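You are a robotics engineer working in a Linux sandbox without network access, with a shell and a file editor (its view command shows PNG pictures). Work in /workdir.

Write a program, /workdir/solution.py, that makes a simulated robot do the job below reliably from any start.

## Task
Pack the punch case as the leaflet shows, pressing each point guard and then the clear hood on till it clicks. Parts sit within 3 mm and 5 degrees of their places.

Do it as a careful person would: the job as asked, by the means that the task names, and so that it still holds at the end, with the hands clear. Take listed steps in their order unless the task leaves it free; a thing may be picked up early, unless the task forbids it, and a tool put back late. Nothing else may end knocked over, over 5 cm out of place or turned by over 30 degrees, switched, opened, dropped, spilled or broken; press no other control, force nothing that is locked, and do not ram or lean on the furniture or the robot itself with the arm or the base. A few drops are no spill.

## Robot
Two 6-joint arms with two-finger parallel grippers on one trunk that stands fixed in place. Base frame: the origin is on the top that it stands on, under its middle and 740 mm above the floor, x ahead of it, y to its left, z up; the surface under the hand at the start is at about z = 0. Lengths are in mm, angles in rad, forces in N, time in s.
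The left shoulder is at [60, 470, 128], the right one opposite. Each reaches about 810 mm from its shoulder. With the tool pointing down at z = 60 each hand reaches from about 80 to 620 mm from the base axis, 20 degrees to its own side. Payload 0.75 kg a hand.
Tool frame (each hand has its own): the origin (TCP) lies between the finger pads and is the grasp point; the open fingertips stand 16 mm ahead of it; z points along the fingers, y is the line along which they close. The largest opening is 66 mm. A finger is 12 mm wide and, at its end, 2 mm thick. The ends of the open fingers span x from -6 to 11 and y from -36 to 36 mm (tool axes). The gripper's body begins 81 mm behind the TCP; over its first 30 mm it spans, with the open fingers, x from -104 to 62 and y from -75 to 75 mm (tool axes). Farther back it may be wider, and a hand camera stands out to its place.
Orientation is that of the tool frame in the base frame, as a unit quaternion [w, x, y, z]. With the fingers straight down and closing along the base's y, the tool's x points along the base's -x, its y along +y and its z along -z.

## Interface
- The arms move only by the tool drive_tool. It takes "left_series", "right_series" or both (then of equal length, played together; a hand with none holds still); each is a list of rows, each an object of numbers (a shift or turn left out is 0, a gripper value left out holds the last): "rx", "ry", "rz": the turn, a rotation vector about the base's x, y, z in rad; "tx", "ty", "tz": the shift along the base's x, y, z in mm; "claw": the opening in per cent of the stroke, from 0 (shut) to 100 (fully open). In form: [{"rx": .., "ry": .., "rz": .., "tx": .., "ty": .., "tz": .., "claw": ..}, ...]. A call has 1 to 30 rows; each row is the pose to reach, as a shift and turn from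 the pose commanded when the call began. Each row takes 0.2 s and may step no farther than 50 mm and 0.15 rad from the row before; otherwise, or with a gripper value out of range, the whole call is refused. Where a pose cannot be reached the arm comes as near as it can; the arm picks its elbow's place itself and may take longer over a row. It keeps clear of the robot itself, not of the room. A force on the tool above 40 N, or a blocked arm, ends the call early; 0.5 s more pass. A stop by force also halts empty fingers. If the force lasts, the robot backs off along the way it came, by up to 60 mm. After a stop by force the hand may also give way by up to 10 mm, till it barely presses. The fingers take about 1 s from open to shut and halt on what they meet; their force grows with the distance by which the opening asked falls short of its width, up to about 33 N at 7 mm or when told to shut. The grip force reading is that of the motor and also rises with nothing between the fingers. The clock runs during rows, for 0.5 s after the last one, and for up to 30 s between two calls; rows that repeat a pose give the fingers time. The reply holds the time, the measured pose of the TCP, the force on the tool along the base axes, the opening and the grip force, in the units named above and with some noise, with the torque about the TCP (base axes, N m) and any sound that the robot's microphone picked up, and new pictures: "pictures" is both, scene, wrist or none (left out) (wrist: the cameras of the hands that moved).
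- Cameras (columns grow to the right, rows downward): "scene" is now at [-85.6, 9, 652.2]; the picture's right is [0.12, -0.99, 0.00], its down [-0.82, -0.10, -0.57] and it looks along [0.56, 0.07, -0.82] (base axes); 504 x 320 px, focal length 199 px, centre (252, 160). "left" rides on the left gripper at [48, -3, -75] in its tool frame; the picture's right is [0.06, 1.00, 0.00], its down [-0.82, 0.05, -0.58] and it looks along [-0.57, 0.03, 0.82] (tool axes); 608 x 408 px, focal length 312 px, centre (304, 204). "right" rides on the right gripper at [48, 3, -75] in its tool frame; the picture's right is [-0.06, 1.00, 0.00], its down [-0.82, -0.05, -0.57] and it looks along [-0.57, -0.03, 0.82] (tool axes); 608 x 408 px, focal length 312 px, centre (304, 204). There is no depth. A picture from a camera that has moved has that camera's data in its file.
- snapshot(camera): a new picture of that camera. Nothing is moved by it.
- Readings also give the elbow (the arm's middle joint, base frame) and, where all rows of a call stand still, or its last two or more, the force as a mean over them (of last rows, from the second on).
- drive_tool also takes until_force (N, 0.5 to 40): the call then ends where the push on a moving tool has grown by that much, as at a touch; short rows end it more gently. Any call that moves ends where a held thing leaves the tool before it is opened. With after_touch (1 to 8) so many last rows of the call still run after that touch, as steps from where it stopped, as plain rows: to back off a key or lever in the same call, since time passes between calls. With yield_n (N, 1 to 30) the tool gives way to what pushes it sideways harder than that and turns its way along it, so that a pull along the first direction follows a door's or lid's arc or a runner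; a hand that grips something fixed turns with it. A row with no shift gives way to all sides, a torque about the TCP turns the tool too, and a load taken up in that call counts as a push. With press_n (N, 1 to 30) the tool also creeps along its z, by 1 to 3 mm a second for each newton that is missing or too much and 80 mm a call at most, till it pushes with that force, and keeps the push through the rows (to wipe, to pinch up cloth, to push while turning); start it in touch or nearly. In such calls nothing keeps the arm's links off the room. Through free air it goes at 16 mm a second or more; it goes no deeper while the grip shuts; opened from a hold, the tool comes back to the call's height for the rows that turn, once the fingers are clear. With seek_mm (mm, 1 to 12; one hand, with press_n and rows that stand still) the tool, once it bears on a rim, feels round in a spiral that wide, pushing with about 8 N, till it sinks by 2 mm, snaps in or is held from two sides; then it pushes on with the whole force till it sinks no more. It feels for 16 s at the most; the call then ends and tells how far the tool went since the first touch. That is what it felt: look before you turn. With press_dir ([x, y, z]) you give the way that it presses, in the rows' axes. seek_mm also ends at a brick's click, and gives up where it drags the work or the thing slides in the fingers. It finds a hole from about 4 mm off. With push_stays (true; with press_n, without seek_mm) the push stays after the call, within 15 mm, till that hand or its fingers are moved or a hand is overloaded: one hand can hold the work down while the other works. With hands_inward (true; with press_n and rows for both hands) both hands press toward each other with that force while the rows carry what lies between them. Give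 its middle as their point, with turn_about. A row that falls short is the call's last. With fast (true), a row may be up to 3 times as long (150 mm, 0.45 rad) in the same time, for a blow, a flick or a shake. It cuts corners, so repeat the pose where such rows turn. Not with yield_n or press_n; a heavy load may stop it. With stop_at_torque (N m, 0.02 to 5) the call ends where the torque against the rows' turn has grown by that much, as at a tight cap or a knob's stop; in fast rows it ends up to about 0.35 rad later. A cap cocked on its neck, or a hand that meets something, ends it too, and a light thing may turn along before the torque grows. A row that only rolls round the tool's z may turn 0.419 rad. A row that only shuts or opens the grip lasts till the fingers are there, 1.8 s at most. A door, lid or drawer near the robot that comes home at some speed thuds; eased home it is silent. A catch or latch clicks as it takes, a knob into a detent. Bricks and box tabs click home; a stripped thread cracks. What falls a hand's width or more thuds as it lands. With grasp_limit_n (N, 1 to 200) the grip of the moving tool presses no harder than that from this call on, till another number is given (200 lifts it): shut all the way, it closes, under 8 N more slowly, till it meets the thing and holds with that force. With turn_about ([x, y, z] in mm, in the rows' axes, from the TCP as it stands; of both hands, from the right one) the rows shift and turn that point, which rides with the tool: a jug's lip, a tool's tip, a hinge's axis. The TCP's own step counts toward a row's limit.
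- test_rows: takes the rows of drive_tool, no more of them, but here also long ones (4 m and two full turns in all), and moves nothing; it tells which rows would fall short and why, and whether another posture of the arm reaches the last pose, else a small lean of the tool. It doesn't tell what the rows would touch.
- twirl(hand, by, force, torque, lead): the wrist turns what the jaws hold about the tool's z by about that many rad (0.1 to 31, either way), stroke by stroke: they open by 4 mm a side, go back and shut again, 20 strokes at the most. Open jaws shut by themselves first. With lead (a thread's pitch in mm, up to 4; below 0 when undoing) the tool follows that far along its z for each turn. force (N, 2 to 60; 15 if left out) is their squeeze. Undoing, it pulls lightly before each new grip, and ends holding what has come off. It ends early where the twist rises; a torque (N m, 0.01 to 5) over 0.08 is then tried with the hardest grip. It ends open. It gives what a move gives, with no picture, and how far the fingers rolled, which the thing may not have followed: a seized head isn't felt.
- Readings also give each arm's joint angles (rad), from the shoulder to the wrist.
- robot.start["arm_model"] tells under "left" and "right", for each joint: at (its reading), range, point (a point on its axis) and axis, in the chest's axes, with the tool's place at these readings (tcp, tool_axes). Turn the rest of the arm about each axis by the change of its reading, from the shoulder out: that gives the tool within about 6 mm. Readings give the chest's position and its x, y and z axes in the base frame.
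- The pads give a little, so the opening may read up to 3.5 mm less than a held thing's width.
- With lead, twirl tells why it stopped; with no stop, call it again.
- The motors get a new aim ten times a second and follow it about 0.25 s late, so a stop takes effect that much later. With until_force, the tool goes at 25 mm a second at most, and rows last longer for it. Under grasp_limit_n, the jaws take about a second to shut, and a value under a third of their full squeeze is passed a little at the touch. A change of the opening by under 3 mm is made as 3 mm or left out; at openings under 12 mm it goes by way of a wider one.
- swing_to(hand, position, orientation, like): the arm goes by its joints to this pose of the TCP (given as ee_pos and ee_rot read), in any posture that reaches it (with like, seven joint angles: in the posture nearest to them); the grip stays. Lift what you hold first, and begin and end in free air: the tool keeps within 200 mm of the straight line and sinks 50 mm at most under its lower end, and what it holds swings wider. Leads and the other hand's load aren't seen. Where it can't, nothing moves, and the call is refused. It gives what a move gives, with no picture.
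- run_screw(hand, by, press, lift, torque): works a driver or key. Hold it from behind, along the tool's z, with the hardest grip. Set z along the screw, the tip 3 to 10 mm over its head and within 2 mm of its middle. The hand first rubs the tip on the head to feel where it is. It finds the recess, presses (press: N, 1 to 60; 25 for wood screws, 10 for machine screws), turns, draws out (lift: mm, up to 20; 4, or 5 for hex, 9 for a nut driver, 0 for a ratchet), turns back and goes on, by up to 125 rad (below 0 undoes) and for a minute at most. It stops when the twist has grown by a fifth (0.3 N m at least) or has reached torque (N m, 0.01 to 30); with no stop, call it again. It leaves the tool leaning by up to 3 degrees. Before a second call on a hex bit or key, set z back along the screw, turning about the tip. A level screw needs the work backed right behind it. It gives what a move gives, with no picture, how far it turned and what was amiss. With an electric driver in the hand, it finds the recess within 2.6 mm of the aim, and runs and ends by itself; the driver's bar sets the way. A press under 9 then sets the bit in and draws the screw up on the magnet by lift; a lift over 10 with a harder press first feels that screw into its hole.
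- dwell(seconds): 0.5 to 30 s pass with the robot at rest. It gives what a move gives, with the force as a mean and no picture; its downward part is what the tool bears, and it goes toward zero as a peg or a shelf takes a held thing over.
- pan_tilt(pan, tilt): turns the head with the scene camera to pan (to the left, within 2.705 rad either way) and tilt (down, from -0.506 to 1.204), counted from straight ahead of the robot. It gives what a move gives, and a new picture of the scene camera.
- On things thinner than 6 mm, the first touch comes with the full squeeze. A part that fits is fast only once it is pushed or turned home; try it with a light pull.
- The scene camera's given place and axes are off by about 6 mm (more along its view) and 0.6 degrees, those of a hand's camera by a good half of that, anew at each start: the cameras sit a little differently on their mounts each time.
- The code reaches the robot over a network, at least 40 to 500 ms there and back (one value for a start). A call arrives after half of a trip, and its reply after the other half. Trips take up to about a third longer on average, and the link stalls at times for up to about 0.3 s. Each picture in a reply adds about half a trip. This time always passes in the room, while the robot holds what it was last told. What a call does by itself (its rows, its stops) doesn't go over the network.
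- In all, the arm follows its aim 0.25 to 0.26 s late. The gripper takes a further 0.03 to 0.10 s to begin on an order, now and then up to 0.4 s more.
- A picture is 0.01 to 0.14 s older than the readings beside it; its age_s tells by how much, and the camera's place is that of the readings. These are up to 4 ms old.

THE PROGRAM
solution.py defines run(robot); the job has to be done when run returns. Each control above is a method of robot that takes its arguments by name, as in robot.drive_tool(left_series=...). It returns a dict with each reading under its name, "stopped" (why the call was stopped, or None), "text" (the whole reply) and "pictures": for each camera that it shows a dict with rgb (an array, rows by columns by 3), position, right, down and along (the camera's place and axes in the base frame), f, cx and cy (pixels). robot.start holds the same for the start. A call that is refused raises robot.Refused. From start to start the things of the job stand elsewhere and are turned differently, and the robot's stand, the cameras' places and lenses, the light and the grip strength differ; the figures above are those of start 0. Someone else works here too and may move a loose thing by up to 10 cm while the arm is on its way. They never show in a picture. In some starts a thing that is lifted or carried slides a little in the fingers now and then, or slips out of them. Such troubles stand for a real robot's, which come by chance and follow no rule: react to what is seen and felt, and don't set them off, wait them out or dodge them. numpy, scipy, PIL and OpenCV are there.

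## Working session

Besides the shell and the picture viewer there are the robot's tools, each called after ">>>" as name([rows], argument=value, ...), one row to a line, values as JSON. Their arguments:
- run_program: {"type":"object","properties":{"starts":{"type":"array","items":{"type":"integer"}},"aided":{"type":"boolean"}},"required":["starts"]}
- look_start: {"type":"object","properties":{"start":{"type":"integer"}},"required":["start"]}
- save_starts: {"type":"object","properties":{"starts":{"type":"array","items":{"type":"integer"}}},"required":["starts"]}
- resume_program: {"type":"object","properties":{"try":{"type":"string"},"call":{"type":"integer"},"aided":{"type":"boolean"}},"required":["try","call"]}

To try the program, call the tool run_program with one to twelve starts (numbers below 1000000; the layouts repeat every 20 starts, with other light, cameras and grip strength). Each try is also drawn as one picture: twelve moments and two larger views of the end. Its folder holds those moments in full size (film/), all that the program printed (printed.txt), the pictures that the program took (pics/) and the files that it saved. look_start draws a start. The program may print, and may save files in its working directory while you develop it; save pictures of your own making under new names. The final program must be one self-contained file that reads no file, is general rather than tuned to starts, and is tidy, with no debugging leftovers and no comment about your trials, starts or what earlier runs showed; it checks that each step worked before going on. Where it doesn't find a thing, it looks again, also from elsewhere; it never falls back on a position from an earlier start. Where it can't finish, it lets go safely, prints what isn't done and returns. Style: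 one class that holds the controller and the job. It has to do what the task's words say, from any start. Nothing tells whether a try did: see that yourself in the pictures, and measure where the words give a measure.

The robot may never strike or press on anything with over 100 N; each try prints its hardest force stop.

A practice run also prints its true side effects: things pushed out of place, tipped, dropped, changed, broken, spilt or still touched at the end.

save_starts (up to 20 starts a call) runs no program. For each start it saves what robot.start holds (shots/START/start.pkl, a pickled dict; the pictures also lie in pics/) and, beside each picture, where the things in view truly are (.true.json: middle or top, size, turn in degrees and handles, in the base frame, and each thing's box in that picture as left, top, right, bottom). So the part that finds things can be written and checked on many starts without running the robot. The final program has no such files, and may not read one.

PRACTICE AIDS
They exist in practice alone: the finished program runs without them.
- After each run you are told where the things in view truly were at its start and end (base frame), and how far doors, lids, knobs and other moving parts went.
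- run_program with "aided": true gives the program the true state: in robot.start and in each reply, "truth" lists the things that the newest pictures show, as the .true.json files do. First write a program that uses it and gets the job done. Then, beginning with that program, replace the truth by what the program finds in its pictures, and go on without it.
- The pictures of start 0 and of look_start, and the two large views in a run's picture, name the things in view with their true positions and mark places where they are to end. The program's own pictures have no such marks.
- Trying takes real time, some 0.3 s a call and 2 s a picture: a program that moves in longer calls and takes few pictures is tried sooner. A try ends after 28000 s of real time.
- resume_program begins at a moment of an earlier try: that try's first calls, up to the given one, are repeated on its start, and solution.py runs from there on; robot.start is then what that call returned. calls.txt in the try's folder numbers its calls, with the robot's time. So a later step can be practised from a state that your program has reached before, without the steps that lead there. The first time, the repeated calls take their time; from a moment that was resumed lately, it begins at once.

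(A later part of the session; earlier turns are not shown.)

```bash
cd /workdir; cat src/a_head.py src/b_geom.py src/c_view.py src/d_room.py
```

```text
"""Packs the punch case: six punches, six point guards, the canister, then the clear hood.

Lengths are in mm. The world frame lies on the table under the middle of the case's foot,
x away from the robot, y along the row of holes, z up. Both arms are calibrated against the
board and the foot from their own pictures, and every part is measured again just before it
is taken, while it is held, and after it is let go.
"""
from types import SimpleNamespace as Bag

import cv2
import numpy as np
from scipy.spatial.transform import Rotation

HANDS = ("left", "right")
UP = np.array([0.0, 0.0, 1.0])
DEG = np.pi / 180


# ---------------------------------------------------------------- geometry

def norm(v):
    return np.linalg.norm(v, axis=-1)


def unit(v):
    v = np.asarray(v, float)
    return v / np.maximum(norm(v)[..., None], 1e-12)


def cross(a, b):
    a, b = np.asarray(a), np.asarray(b)
    return np.stack([a[..., 1] * b[..., 2] - a[..., 2] * b[..., 1],
                     a[..., 2] * b[..., 0] - a[..., 0] * b[..., 2],
                     a[..., 0] * b[..., 1] - a[..., 1] * b[..., 0]], -1)


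def turn(vector):
    """Rotation matrices of rotation vectors."""
    vector = np.asarray(vector, float)
    skew = cross(np.eye(3), unit(vector)[..., None, :])
    size = norm(vector)[..., None, None]
    return np.eye(3) + np.sin(size) * skew + (1 - np.cos(size)) * skew @ skew


def turn_of(matrix):
    return Rotation.from_matrix(matrix).as_rotvec()


def back(matrix):
    return np.swapaxes(matrix, -1, -2)


def apply(matrix, vector):
    return (matrix @ np.asarray(vector, float)[..., None])[..., 0]


def angle(a, b):
    return np.arccos(np.clip((unit(a) * unit(b)).sum(-1), -1, 1))


def spin(a, i, j):
    """Rotations by a that take base axis i towards base axis j."""
    matrix = np.zeros(np.shape(a) + (3, 3))
    matrix[..., 3 - i - j, 3 - i - j] = 1
    matrix[..., i, i] = matrix[..., j, j] = np.cos(a)
    matrix[..., j, i], matrix[..., i, j] = np.sin(a), -np.sin(a)
    return matrix


def rot_x(a):
    return spin(a, 1, 2)


def rot_y(a):
    return spin(a, 2, 0)


def rot_z(a):
    return spin(a, 0, 1)


def heading(a):
    return rot_z(a)[..., 0]


def tool_axes(yaw, lean=0.0):
    """Tool pointing down, its camera behind it as seen along yaw; lean tips it towards yaw."""
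    return rot_z(yaw) @ np.diag([-1.0, 1.0, -1.0]) @ rot_y(-np.asarray(lean))


def align(a, b):
    """The shortest rotation that takes direction a to direction b."""
    return turn(unit(cross(a, b)) * angle(a, b)[..., None])


def frame_of(axis):
    """Axes whose z is the given direction; y is level unless z is about upright."""
    y = unit(cross(np.where(np.abs(axis[..., 2:]) < 0.95, UP, [-1.0, 0, 0]), axis))
    return np.stack([cross(y, axis), y, axis], -1)


def grid(*values):
    """All combinations of the values, as one flat array for each."""
    return [v.ravel() for v in np.meshgrid(*values, indexing="ij")]


# ---------------------------------------------------------------- the arms

SIDE = {"left": -1.0, "right": 1.0}
# The elbow stays well bent: in a straight arm the joints' friction reads as a large force.
JOINT_LOW = np.array([-0.15, -1.7, 0.82, -2.9, 0.3, -2.95])
JOINT_HIGH = np.array([2.9, 1.15, 2.9, 2.9, 2.12, 2.95])
UPPER_ARM = np.array([59.55, 0.0, 300.0])
FOREARM, HAND_LENGTH = 300.0, 199.8
STROKE = 66.0
# What a calibration holds: joint offsets, turn and shift of the shoulder, and of the camera.
CALIBRATION_SPREAD = np.r_[np.array([1.2, 1, 1, 3, 2, 3]) * DEG, [0.5 * DEG] * 3, 12, 12, 3,
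                           [0.35 * DEG] * 3, 3, 3, 3]


def shoulder(hand):
    return np.array([60.0, -470.0 * SIDE[hand], 128.0])


def forward(hand, q):
    """The arm in the base frame at these readings: tool, elbow, wrist and the joints' lines."""
    s, q = SIDE[hand], np.moveaxis(q, -1, 0)
    waist = rot_z(s * q[0])
    upper = waist @ rot_y(q[1])
    fore = upper @ rot_y(q[2])
    rolled = fore @ rot_z(s * q[3])
    axes = rolled @ rot_y(q[4]) @ rot_z(s * q[5])
    elbow = shoulder(hand) + upper @ UPPER_ARM
    wrist = elbow + FOREARM * fore[..., 2]
    lines = [s * waist[..., 2], waist[..., 1], waist[..., 1], s * fore[..., 2], rolled[..., 1], s * axes[..., 2]]
    return Bag(tcp=wrist + HAND_LENGTH * axes[..., 2], axes=axes, elbow=elbow, wrist=wrist,
               lines=np.stack(lines, -2))


def jacobian(hand, q):
    a, top = forward(hand, q), shoulder(hand)
    return np.vstack([cross(a.lines, a.tcp - [top, top, a.elbow, a.wrist, a.wrist, a.wrist]).T, a.lines.T])


def inverse(hand, tcp, axes):
    """Joint angles with the elbow up and the wrist bent forward; NaN out of reach."""
    s = SIDE[hand]
    w = tcp - HAND_LENGTH * axes[..., 2] - shoulder(hand)
    upper, kink = norm(UPPER_ARM), np.arctan2(UPPER_ARM[0], UPPER_ARM[2])
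    c = (norm(w) ** 2 - upper ** 2 - FOREARM ** 2) / (2 * upper * FOREARM)
    bend, waist = np.arccos(np.where(np.abs(c) < 1, c, np.nan)), np.arctan2(w[..., 1], w[..., 0])
    lift = (np.arctan2(norm(w[..., :2]), w[..., 2]) - kink
            - np.arctan2(FOREARM * np.sin(bend), upper + FOREARM * c))
    m = back(rot_z(waist) @ rot_y(lift + bend + kink)) @ axes
    return np.stack([s * waist, lift, bend + kink, s * np.arctan2(m[..., 1, 2], m[..., 0, 2]),
                     np.arccos(np.clip(m[..., 2, 2], -1, 1)), s * np.arctan2(m[..., 2, 1], -m[..., 2, 0])], -1)


def joint_room(q):
    """How far the joints are from the ends of their working range; negative beyond."""
    return np.nan_to_num(np.minimum(q - JOINT_LOW, JOINT_HIGH - q).min(-1), nan=-9)


def read_joints(hand, reply):
    """The joint angles, sharpened by the finer reading of the tool's pose."""
    q = np.delete(np.array(reply[hand + "_joint angles"], float), 2)
    w, x, y, z = reply[hand + "_ee_rot"]
    a = forward(hand, q)
    miss = np.r_[reply[hand + "_ee_pos"] - a.tcp, turn_of(Rotation.from_quat([x, y, z, w]).as_matrix() @ a.axes.T)]
    weight = 1 / np.array([0.08] * 3 + [0.0007] * 3)
    j = jacobian(hand, q) * weight[:, None]
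    return q + np.linalg.solve(j.T @ j + np.eye(6) / 0.0006 ** 2, j.T @ (miss * weight))


def true_arm(arm, q, fit=None):
    """Where tool, elbow and wrist truly are in the world when the joints read q."""
    fit = arm.fit if fit is None else fit
    a, top = forward(arm.hand, q + fit[:6]), shoulder(arm.hand)
    axes, origin = arm.world.axes.T @ turn(fit[6:9]), (top + fit[9:12] - arm.world.origin) @ arm.world.axes
    tcp, elbow, wrist = (origin + (p - top) @ axes.T for p in (a.tcp, a.elbow, a.wrist))
    return Bag(tcp=tcp, axes=axes @ a.axes, elbow=elbow, wrist=wrist, shoulder=origin)


def true_camera(arm, q, fit=None):
    fit = arm.fit if fit is None else fit
    a = true_arm(arm, q, fit)
    return a.tcp + a.axes @ (arm.lens_at + fit[15:18]), a.axes @ arm.lens_axes @ turn(fit[12:15])


def joints_for(arm, tcp, axes):
    """The readings at which the tool truly has this pose in the world; NaN out of reach."""
    tip, top = turn(arm.fit[6:9]), shoulder(arm.hand)
    in_base = tcp @ arm.world.axes.T + arm.world.origin
    return inverse(arm.hand, top + (in_base - top - arm.fit[9:12]) @ tip, tip.T @ arm.world.axes @ axes) - arm.fit[:6]


def camera_slope(arm, q):
    """How the camera's turn and place change with each number of the calibration."""
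    at, axes = true_camera(arm, q)
    slope = np.zeros((6, 18))
    for k, step in enumerate(CALIBRATION_SPREAD * 1e-3):
        at2, axes2 = true_camera(arm, q, arm.fit + np.eye(18)[k] * step)
        m = axes2 @ axes.T
        slope[:, k] = np.r_[m[2, 1], m[0, 2], m[1, 0], at2 - at] / step
    return slope


# How far a moving joint trails its aim, the least step it can make, and how its landing scatters.
FRICTION = np.array([2.3, 13.5, 7.0, 2.2, 3.2, 2.5]) * 1e-3
LEAST_STEP = np.array([4.5, 0.0, 0.0, 4.5, 4.5, 4.5]) * 1e-3
SCATTER = np.array([1.5, 0.7, 0.7, 1.5, 1.5, 2.0]) * 1e-3
STIFFNESS = np.array([43, 265, 227, 10.4, 37, 10.4]) * 1e3
# How far each joint gives under the weight of the bracket, the hand, the forearm and the upper arm.
GIVE = np.array([[0, 0, 0, 0], [0, 1.5, 13, 20], [0, 1.5, 5, 0],
                 [-1, 8, 0, 0], [-1, 6.5, 0, 0], [-8, 0, 0, 0]]) * 1e-3


def droop(hand, q):
    """How far the aims must lie from the joints to carry the links."""
    a = forward(hand, q)
    levers = np.stack([a.axes[..., 0], a.axes[..., 2], unit(a.wrist - a.elbow), unit(a.elbow - shoulder(hand))], -2)
    return (a.lines @ back(cross(levers, UP)) * GIVE).sum(-1)


def paced(hand, start, end, step=38.0):
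    """Rows on the straight line between two sets of joint angles, easing in and out."""
    share = np.linspace(0, 1, 25)
    a = forward(hand, start + (end - start) * share[:, None])
    rows = np.maximum(norm(np.diff(a.tcp, axis=0)) / step, norm(turn_of(a.axes[1:] @ back(a.axes[:-1]))) / 0.095)
    rows = np.r_[0, np.cumsum(np.maximum(rows, np.abs(end - start).max() / 24 / 0.12) + 1e-9)]
    count = int(np.ceil(rows[-1])) + 3
    speed = np.minimum(np.minimum(np.arange(count) + 1, count - np.arange(count)), 4)
    return start + (end - start) * np.interp(np.cumsum(speed) / speed.sum() * rows[-1], rows, share)[:, None]


def best_nudge(slope, miss, scatter):
    """The joint steps that are likely to leave the least of a miss, moving only the joints worth it."""
    best = (np.inf, None)
    for code in range(1, 64):
        free, steps = (code >> np.arange(6)) & 1 > 0, np.zeros(6)
        cost = (norm(slope.T * scatter[:, None])[free] ** 2).sum()
        for _ in range(2):
            some = slope[:, free]
            steps[free] = np.linalg.solve(some.T @ some + 100 * np.eye(free.sum()),
                                          some.T @ (miss - slope[:, ~free] @ steps[~free]))
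            short = free & (np.abs(steps) < LEAST_STEP)
            steps[short] = np.copysign(LEAST_STEP, steps)[short]
            free = free & ~short
        best = min(best, (cost + norm(miss - slope @ steps) ** 2, steps), key=lambda pair: pair[0])
    return best[1]


# ---------------------------------------------------------------- pictures

def project(view, points):
    local = (np.asarray(points, float) - view.at) @ view.axes
    return local[..., :2] / np.maximum(local[..., 2:], 1e-3) * view.f + view.centre


def depth(view, points):
    return (np.asarray(points, float) - view.at) @ view.axes[:, 2]


def ray(view, pixel):
    flat = (np.asarray(pixel, float) - view.centre) / view.f
    return np.concatenate([flat, np.ones(flat.shape[:-1] + (1,))], -1) @ view.axes.T


def on_level(view, pixel, z):
    way = ray(view, pixel)
    return view.at + way * (z - view.at[2]) / np.minimum(way[..., 2:], -1e-3)


def sample(image, pixels):
    """The image's values at pixels of any shape."""
    flat = np.asarray(pixels, np.float32).reshape(-1, 2)
    rows = -(-len(flat) // 1024)
    if rows == 0:
        return np.zeros(pixels.shape[:-1] + image.shape[2:], image.dtype)
    grid = np.zeros((rows * 1024, 2), np.float32)
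    grid[:len(flat)] = np.clip(flat, -9, 9999)
    out = cv2.remap(image, grid.reshape(rows, 1024, 2), None, cv2.INTER_LINEAR)
    return out.reshape((-1,) + image.shape[2:])[:len(flat)].reshape(pixels.shape[:-1] + image.shape[2:])


def in_sight(view, pixels):
    """True where pixels lie in the picture and not behind the hand's own fingers."""
    return sample(view.clear, pixels) > 250


def visible(view, points, blockers=()):
    """True where the picture shows these points, as far as the robot and the blockers go."""
    seen = in_sight(view, project(view, points)) & (depth(view, points) > 20)
    for solid in (*view.blockers, *blockers):
        seen &= ~hides(solid, view.at, points)
    return seen


def new_view(picture):
    rgb = cv2.GaussianBlur(picture["rgb"].astype(np.float32) / 255, (0, 0), 0.7)
    clear = np.pad(np.full(np.subtract(rgb.shape[:2], 2), 255, np.uint8), 1)
    return Bag(rgb=rgb, clear=clear, blockers=[], f=picture["f"], at=np.array(picture["position"], float),
               centre=np.array([picture["cx"], picture["cy"]]) - 0.5,
               axes=Rotation.from_matrix(np.c_[picture["right"], picture["down"], picture["along"]]).as_matrix())


def finger_mask(arm, opening):
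    """The part of a hand's picture that its own fingers leave clear."""
    lens = Bag(at=arm.lens_at + arm.fit[15:18], axes=arm.lens_axes @ turn(arm.fit[12:15]),
               f=arm.lens.f, centre=arm.lens.centre)
    fingers = np.zeros_like(arm.lens.clear)
    for side in (-1, 1):
        corners = np.array([[(x, side * (opening / 2 + y), z) for x in (x0, x1) for y in (inner, outer)]
                            for z, x0, x1, inner, outer in FINGER])
        for pair in zip(corners, corners[1:]):
            cv2.fillConvexPoly(fingers, cv2.convexHull(np.int32(project(lens, np.vstack(pair)))), 255)
    size = 2 * int(4 + 6 * np.sqrt(arm.spread.diagonal()[15:].max())) + 1
    return arm.lens.clear & ~cv2.dilate(fingers, cv2.getStructuringElement(cv2.MORPH_ELLIPSE, (size, size)))


def normals_in(view, points, tangents):
    """Pixels of points on edges, and the unit normals of those edges in the picture."""
    pixels = project(view, points)
    way = unit(project(view, points + 0.1 * tangents) - pixels)
    return pixels, np.stack([way[:, 1], -way[:, 0]], 1)


def peaks(response, offsets):
    """For each row the place and height of its highest peak; height 0 if it is at an end."""
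    rows, k = np.arange(len(response)), response[:, 1:-1].argmax(1) + 1
    a, b, c = response[rows, k - 1], response[rows, k], response[rows, k + 1]
    fine = np.clip(0.5 * (a - c) / np.minimum(a - 2 * b + c, -1e-9), -0.5, 0.5)
    return offsets[k] + fine * (offsets[1] - offsets[0]), np.where((b >= a) & (b >= c), b, 0)


# ---------------------------------------------------------------- the board and the foot

BOARD_TOP, FOOT_TOP = 12.0, 42.0
HOLES = np.array([[0.0, 87.0 - 29.0 * k, FOOT_TOP] for k in range(7)])
RING_RADII, RING_WIDTH = (9.6, 9.6, 11.1, 11.1, 12.6, 12.6, 13.6), 2.8
RING, CREAM, BLUE = range(3)


def fixed_edges():
    """Points on the rings, and on the edges of stops, rack and board with the brighter side to the left.

    The outward direction is that of the upright face under an edge; zero where there is none.
    """
    rows = []
    for hole, radius in zip(HOLES, RING_RADII):
        for a in np.arange(30) * np.pi / 15:
            rows.append([*(hole + radius * heading(a)), *heading(a + np.pi / 2), 0, 0, 0, RING])

    def rectangle(x0, x1, y0, y1, z, kind, counts):
        corners = np.array([(x0, y0, z), (x1, y0, z), (x1, y1, z), (x0, y1, z)], float)
        for a, b, count in zip(corners, np.roll(corners, -1, 0), counts):
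            for t in (np.arange(count) + 0.5) / max(count, 1):
                rows.append([*(a + (b - a) * t), *unit(b - a), *cross(unit(b - a), UP), kind])

    rectangle(-109.72, 149.72, -289.72, 289.72, 11.0, BLUE, (26, 58, 26, 58))
    rectangle(-44.1, 44.1, 138.8, 271.2, 21.45, CREAM, (12, 20, 12, 20))
    rectangle(-37.5, 37.5, -66, 66, 16.45, CREAM, (0, 16, 0, 16))
< truncated lines 363-364 >
...rray(rows)
    return rows[:, :3], rows[:, 3:6], rows[:, 6:9], rows[:, 9].astype(int)


FIXED_EDGES = fixed_edges()


def ring_mask(view):
    """Where the picture shows the foot's rings, whose edges are easily taken for those of a part."""
    mask, around = np.zeros_like(view.clear), heading(np.arange(24) * np.pi / 12)
    for hole, radius in zip(HOLES, RING_RADII):
        if depth(view, hole) > 40:
            rims = [np.int32(8 * project(view, hole + (radius + way * RING_WIDTH / 2) * around)) for way in (-1, 1)]
            cv2.fillPoly(mask, rims, 255, shift=3)
    return cv2.dilate(mask, np.ones((3, 3)))


def edge_shades(rgb):
    """Three shades in which rings, cream and the blue board are brighter than what is round them."""
    r, g, b = np.moveaxis(rgb, -1, 0)
    return np.stack([np.maximum(np.maximum(r, g), b), r, 2 * (b - r) / (r + g + b + 0.15)], -1)


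def edges_in(view, margin=0):
    points, tangents, outward, kinds = FIXED_EDGES
    face_shows = ((view.at - points) * outward).sum(1) > 0
    pixels = project(view, points)
    keep = (depth(view, points) > 25) & (np.abs(pixels - view.centre) < view.centre + margin).all(1)
    for solid in view.blockers:
        keep &= ~hides(solid, view.at, points)
    return points[keep], tangents[keep], kinds[keep], face_shows[keep]


def rough_turn(view, reach):
    """Turns the camera, by up to reach, to where the fixed edges meet most of the picture's."""
    points, tangents, kinds, _ = edges_in(view, 30)
    points = points + (kinds == RING)[:, None] * cross(tangents, UP) * RING_WIDTH / 2
    normals = normals_in(view, points, tangents)[1]
    shades = edge_shades(view.rgb)
    soft = cv2.GaussianBlur(shades, (0, 0), 3.0 * view.f / 312)
    soft[..., RING] = cv2.GaussianBlur(shades[..., RING], (0, 0), 1.5 * view.f / 312)
    slopes = np.stack([cv2.Sobel(soft, -1, 1, 0), cv2.Sobel(soft, -1, 0, 1)], -1) * (view.clear > 250)[..., None, None]
    steps = np.arange(-reach, reach + 1e-6, 0.5 * DEG)
    turns = np.array([(a, b, c) for a in steps for b in steps for c in steps[len(steps) // 2 % 2::2]])
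    tries = view.axes @ Rotation.from_rotvec(turns).as_matrix()
    scores = []
    for some in np.array_split(tries, len(tries) // 500 + 1):
        local = (points - view.at) @ some
        pixels = np.rint(local[..., :2] / local[..., 2:] * view.f + view.centre).astype(int)
        inside = ((pixels >= 0) & (pixels < view.clear.shape[::-1])).all(-1)
        pixels *= inside[..., None]
        meets = (slopes[pixels[..., 1], pixels[..., 0], kinds] * normals).sum(-1) * inside
        scores.append(np.clip(meets, -0.25, 0.25).sum(1))
    view.axes = tries[np.concatenate(scores).argmax()]


def locate_camera(view, spread, reaches):
    """Fits the view's pose to the fixed edges, given the covariance of its turn and place.

    Returns the information that the picture holds on the pose, its pull away from the fitted
    pose, and the counts of edge points that agree and that were looked for.
    """
    at0, axes0, prior = view.at, view.axes, np.linalg.inv(spread)
    info, pull, agree, sought = np.zeros((6, 6)), np.zeros(6), 0, 0
    for reach in reaches:
        points, tangents, kinds, face_shows = edges_in(view)
        keep = ~face_shows | (reach > 3)
        points, tangents, kinds = points[keep], tangents[keep], kinds[keep]
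        pixels, normals = normals_in(view, points, tangents)
        offsets = np.arange(-reach - 1, reach + 1.01, 0.5)
        lines = pixels[:, None] + normals[:, None] * offsets[:, None]
        seen = in_sight(view, lines).all(1)
        if seen.sum() < 8:
            break
        ring = kinds == RING
        rim = project(view, points + cross(tangents, UP) * RING_WIDTH / 2) - pixels
        rim = (ring * np.maximum(np.abs((rim * normals).sum(1)), 1.3))[:, None, None] * normals[:, None]
        rise, fall = (edge_shades(sample(view.rgb, lines + way * rim))[np.arange(len(kinds)), :, kinds] for way in (-1, 1))
        shades = rise - ring[:, None] * fall
        shift, height = peaks(shades[:, 2:] - shades[:, :-2], offsets[1:-1])
        good = seen & (height > 0.02)
        points, normals, found = points[good], normals[good], (pixels + normals * shift[:, None])[good]
        for _ in range(3):
            miss = ((found - project(view, points)) * normals).sum(1)
            arm, z = points - view.at, depth(view, points)[:, None]
            flat = (project(view, points) - view.centre) / view.f
            grad = view.f / z * (np.c_[normals, -(normals * flat).sum(1)] @ view.axes.T)
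            slope = np.c_[cross(grad, arm), -grad]
            weight = 1 / (1 + (miss / (0.25 * reach)) ** 2) / max(1.0, 0.5 * reach) ** 2
            info, pull = slope.T * weight @ slope, slope.T * weight @ miss
            away = np.r_[turn_of(view.axes @ axes0.T), view.at - at0]
            step = np.linalg.solve(info + prior, pull - prior @ away)
            view.axes, view.at = turn(step[:3]) @ view.axes, view.at + step[3:]
            pull = pull - info @ step
        agree, sought = int((np.abs(miss) < 0.8).sum()), int(seen.sum())
    return info, pull, agree, sought


def locate_world(view):
    """The world frame in the base frame, from a picture of the scene camera; None if not found."""
    x, y = np.arange(-160, 700, 4.0), np.arange(-600, 600, 4.0)
    points = np.stack(grid(x, y, [BOARD_TOP]), -1).reshape(len(x), len(y), 3)
    blue = np.clip(edge_shades(sample(view.rgb, project(view, points)))[..., BLUE] / 0.2, -1, 1)
    u, v = np.arange(-240, 241, 4.0), np.arange(-360, 361, 4.0)
    around = np.stack(grid(u, v, [BOARD_TOP + 2]), -1).reshape(len(u), len(v), 3)
    best = (0.25, None, None)
    for yaw in np.arange(-30, 31, 1.5) * DEG:
        local = around @ rot_z(yaw)
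        outside = gap_to(BOARD, local - 3 * UP)
        covered = np.minimum(gap_to(RACK, local), gap_to(BLOCK, local)) < 2
        pattern = np.where((outside < 0) & ~covered, 1.0, -1.0) * ((np.abs(outside) < 30) | covered)
        pattern[(gap_to(BOARD, local * [1, 1, 0] + 6 * UP) < 0) & (pattern == 0)] = 0.3
        match = cv2.matchTemplate(blue, pattern.astype(np.float32), cv2.TM_CCORR) / np.abs(pattern).sum()
        i, j = np.unravel_index(match.argmax(), match.shape)
        best = max(best, (match[i, j], np.array([x[i] - u[0], y[j] - v[0], 0]), yaw), key=lambda row: row[0])
    _, origin, yaw = best
    if origin is None:
        return None
    seen = Bag(**{**vars(view), "at": (view.at - origin) @ rot_z(yaw), "axes": rot_z(-yaw) @ view.axes})
    spread = np.diag(np.r_[0.6 * DEG, 0.6 * DEG, 2 * DEG, 15, 15, 8] ** 2)
    agree, sought = locate_camera(seen, spread, (5, 4, 3, 2, 1.5))[2:]
    if agree < 60:
        return None
    to_base = view.axes @ seen.axes.T
    origin = view.at - to_base @ seen.at
    return Bag(origin=origin * [1, 1, 0], axes=rot_z(np.arctan2(to_base[1, 0], to_base[0, 0])))


PICTURE_JITTER = np.diag(np.r_[[0.0006] * 3, [0.15] * 3] ** 2)


def sight_of(arm, view):
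    """Locates a hand's picture in the world. Returns what that tells of the arm, or None."""
    slope = camera_slope(arm, view.q)
    spread = slope @ arm.spread @ slope.T + PICTURE_JITTER
    doubt = np.sqrt(np.trace(spread[:3, :3]) + np.trace(spread[3:, 3:]) / 250 ** 2)
    at, axes = true_camera(arm, view.q)
    rough, found = doubt > 0.8 * DEG, []
    for shift in [(0, 0, 0), (1, 1, 0), (-1, 1, 0), (-1, -1, 0), (1, -1, 0)][:5 if rough else 1]:
        view.at, view.axes = at + shift * np.sqrt(spread.diagonal()[3:]), axes
        if rough:
            rough_turn(view, np.ceil(min(3 * doubt, 8 * DEG) / DEG) * DEG)
        reaches = (12, 10, 8, 6, 4, 3, 2, 1.5)[0 if rough else 3 if doubt > 0.3 * DEG else 5:]
        found.append((*locate_camera(view, spread, reaches), view.at, view.axes))
        if found[-1][2] > 0.92 * found[-1][3]:
            break
    info, pull, agree, sought, view.at, view.axes = max(found, key=lambda result: result[2])
    view.agreement = (agree, sought)
    if agree < (120 if rough else 20) or agree < (0.72 if rough else 0.55) * sought:
        view.at, view.axes = at, axes
        return None
    soften = np.linalg.inv(np.eye(6) + info @ PICTURE_JITTER)
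    return Bag(q=view.q, slope=slope, info=soften @ info, pull=soften @ pull, at=view.at, axes=view.axes)


def recalibrate(arm):
    """Fits the arm's calibration to all its located pictures; those that disagree count less."""
    q, slopes, infos, pulls, places, axes = (np.array([getattr(sight, name) for sight in arm.sights])
                                             for name in ("q", "slope", "info", "pull", "at", "axes"))
    for attempt in range(4):
        at, fitted = true_camera(arm, q)
        miss = np.c_[turn_of(axes @ back(fitted)), places - at]
        weights = 1 / (1 + (attempt > 0) * (apply(infos, miss) * miss).sum(1) / 30)
        arm.spread = np.linalg.inv(np.diag(CALIBRATION_SPREAD ** -2.0)
                                   + np.tensordot(weights, back(slopes) @ infos @ slopes, 1))
        pull = weights @ apply(back(slopes), pulls + apply(infos, miss))
        arm.fit = arm.fit + arm.spread @ (pull - arm.fit / CALIBRATION_SPREAD ** 2)


# ---------------------------------------------------------------- what the arms may hit

def box(centre, half, axes=np.eye(3)):
    return Bag(centre=np.array(centre, float), half=np.array(half, float), axes=axes)


def rod(start, end, radius):
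    start, end = np.array(start, float), np.array(end, float)
    return box((start + end) / 2, [radius, norm(end - start) / 2], frame_of(unit(end - start)))


def gap_to(solid, points):
    """Distance of points from a box or a rod; negative inside."""
    local = np.abs((points - solid.centre) @ solid.axes)
    if len(solid.half) == 2:
        local = np.stack([np.hypot(local[..., 0], local[..., 1]), local[..., 2]], -1)
    out = local - solid.half
    return norm(np.maximum(out, 0)) + np.minimum(out.max(-1), 0)


def hides(solid, eye, points):
    """True where the solid stands between the eye and the points."""
    half = solid.half if len(solid.half) == 3 else solid.half[[0, 0, 1]] * [0.9, 0.9, 1]
    start, way = (eye - solid.centre) @ solid.axes, (points - eye) @ solid.axes + 1e-9
    near, far = (-np.sign(way) * half - start) / way, (np.sign(way) * half - start) / way
    return np.maximum(near.max(-1), 0) < np.minimum(far.min(-1), 1 - 1.5 / norm(way))


TABLE = box([0, 0, -50], [1000, 1000, 50])
BOARD = box([20, 0, 6], [130, 290, 6])
RACK = box([0, 205, 17], [44, 66, 5])
BLOCK = box([0, 0, 27], [21.5, 102.5, 15])
BACK_OF_TABLE = box([260, 0, 125], [20, 320, 156], rot_y(30 * DEG))
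FLOORS = [TABLE, BOARD]
FIXTURES = FLOORS + [RACK, BLOCK, box([0, 0, 16], [29, 110, 4]),
                     box([0, 0, 14], [37.5, 67, 2.5]), box([0, 0, 14], [17.5, 118.5, 2.5])]


def off_floor(solids):
    return [solid for solid in solids if not any(solid is floor for floor in FLOORS)]


def standing_on_base(world, rods):
    return [rod((a - world.origin) @ world.axes, (b - world.origin) @ world.axes, r) for a, b, r in rods]


def pedestals(*tiers):
    return [([x, y, 0], [x, y, height], radius) for x, y, _ in map(shoulder, HANDS) for height, radius in tiers]


def robot_stand(world):
    """The camera's mast and the arms' feet."""
    return standing_on_base(world, [([0, 0, 0], [0, 0, 110], 50), ([0, 0, 110], [-85, 0, 650], 36),
                                    *pedestals((22, 105), (170, 66))])


def out_of_bounds(world):
    """Where no hand goes: round the arms' feet, and towards the wall and the table's ends."""
    return standing_on_base(world, pedestals((22, 120), (120, 112))) + [
        box([470, 0, 0], [100, 1000, 1000]), box([270, 820, 0], [250, 200, 1000]), box([0, -820, 0], [1000, 200, 130])]


# Sections of a finger in tool axes: z, its span in x, and its span in y beyond the pad's face.
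FINGER = np.array([[15, -1, 9, 0, 2], [8, -3, 10, 0.5, 5], [0, -6, 11, 1.3, 8], [-10, -10, 13, 2.5, 13],
                   [-20, -14, 15, 4, 18], [-31, -18, 18, 5, 22], [-43, -23, 25, 6, 26],
                   [-54, -26, 28, 7, 28], [-66, -20, 20, 7, 29]])
# Balls (x, y, z, radius) that cover the rail, the camera, the bracket and the wrist.
GRIPPER = np.array([[x, y, -86, 17] for x in (-9, 9) for y in (-64, -38, -13, 13, 38, 64)]
                   + [[50, 0, -82, 14], [30, 0, -88, 9], [-28, 0, -100, 20], [-58, 0, -128, 22]]
                   + [[-92, y, z, 24] for y in (-8, 8) for z in (-116, -136)]
                   + [[-5, 0, -118, 30], [0, 0, -160, 36], [0, 0, -200, 42]], float)


def finger_balls(opening):
    z, x0, x1, inner, outer = FINGER.T
    radius, y = (outer - inner) / 2, (opening + inner + outer) / 2
    return np.vstack([np.c_[x, side * y, z, radius] for side in (-1, 1)
                      for x in (x0 + 0.7 * radius, (x0 + x1) / 2, x1 - 0.7 * radius)])


def arm_balls(pose, tool_balls):
    """Centres and radii of the balls on the tool and along the forearm."""
    on_tool = pose.tcp[..., None, :] + tool_balls[:, :3] @ back(pose.axes)
    steps = np.linspace(0, 0.85, 6)[:, None]
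    on_forearm = pose.elbow[..., None, :] + steps * (pose.wrist - pose.elbow)[..., None, :]
    return np.concatenate([on_tool, on_forearm], -2), np.r_[tool_balls[:, 3], 50, [38] * 5]


def arm_solids(pose, opening):
    """The whole arm as a few boxes and rods."""
    blocks = [([0, 0, -86], [22, 78, 13]), ([40, 0, -83], [22, 9, 10]), ([-57, 0, -126], [58, 25, 31])]
    for side in (-1, 1):
        blocks += [([x, side * (opening / 2 + y), z], half) for x, y, z, half in
                   ((3, 5, 7, [9, 4.5, 9.5]), (0, 11, -16, [17, 10, 14]), (1, 17, -52, [27, 13, 22]))]
    solids = [box(pose.tcp + pose.axes @ at, half, pose.axes) for at, half in blocks]
    beyond = 35 * unit(pose.wrist - pose.elbow)
    return solids + [rod(pose.tcp - 98 * pose.axes[:, 2], pose.wrist, 36),
                     rod(pose.elbow - beyond, pose.wrist + beyond, 42), rod(pose.shoulder, pose.elbow, 55)]


def clearance(pose, tool_balls, solids, enough=40.0):
    """For each pose the arm's least distance from the solids and from its own forearm."""
    centres, radii = arm_balls(pose, tool_balls)
    least = np.full(centres.shape[:-2], enough)
    middle, span = pose.tcp - 90 * pose.axes[..., 2], (norm(tool_balls[:, :3] + 90 * UP) + tool_balls[:, 3]).max()
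    for solid in solids:
        near = gap_to(solid, middle) < span + enough
        near |= (gap_to(solid, centres[..., -6:, :]) < 50 + enough).any(-1)
        if near.any():
            least[near] = np.minimum(least[near], (gap_to(solid, centres[near]) - radii).min(-1))
    forearm = unit(pose.elbow - pose.wrist)[..., None, :]
    lumps = pose.tcp[..., None, :] + GRIPPER[:-3, :3] @ back(pose.axes) - pose.wrist[..., None, :]
    off_forearm = norm(lumps - forearm * np.maximum((lumps * forearm).sum(-1, keepdims=True), 0))
    own = (off_forearm - GRIPPER[:-3, 3] - 30).min(-1)
    return np.where(own < 0, np.minimum(least, own), least)
```

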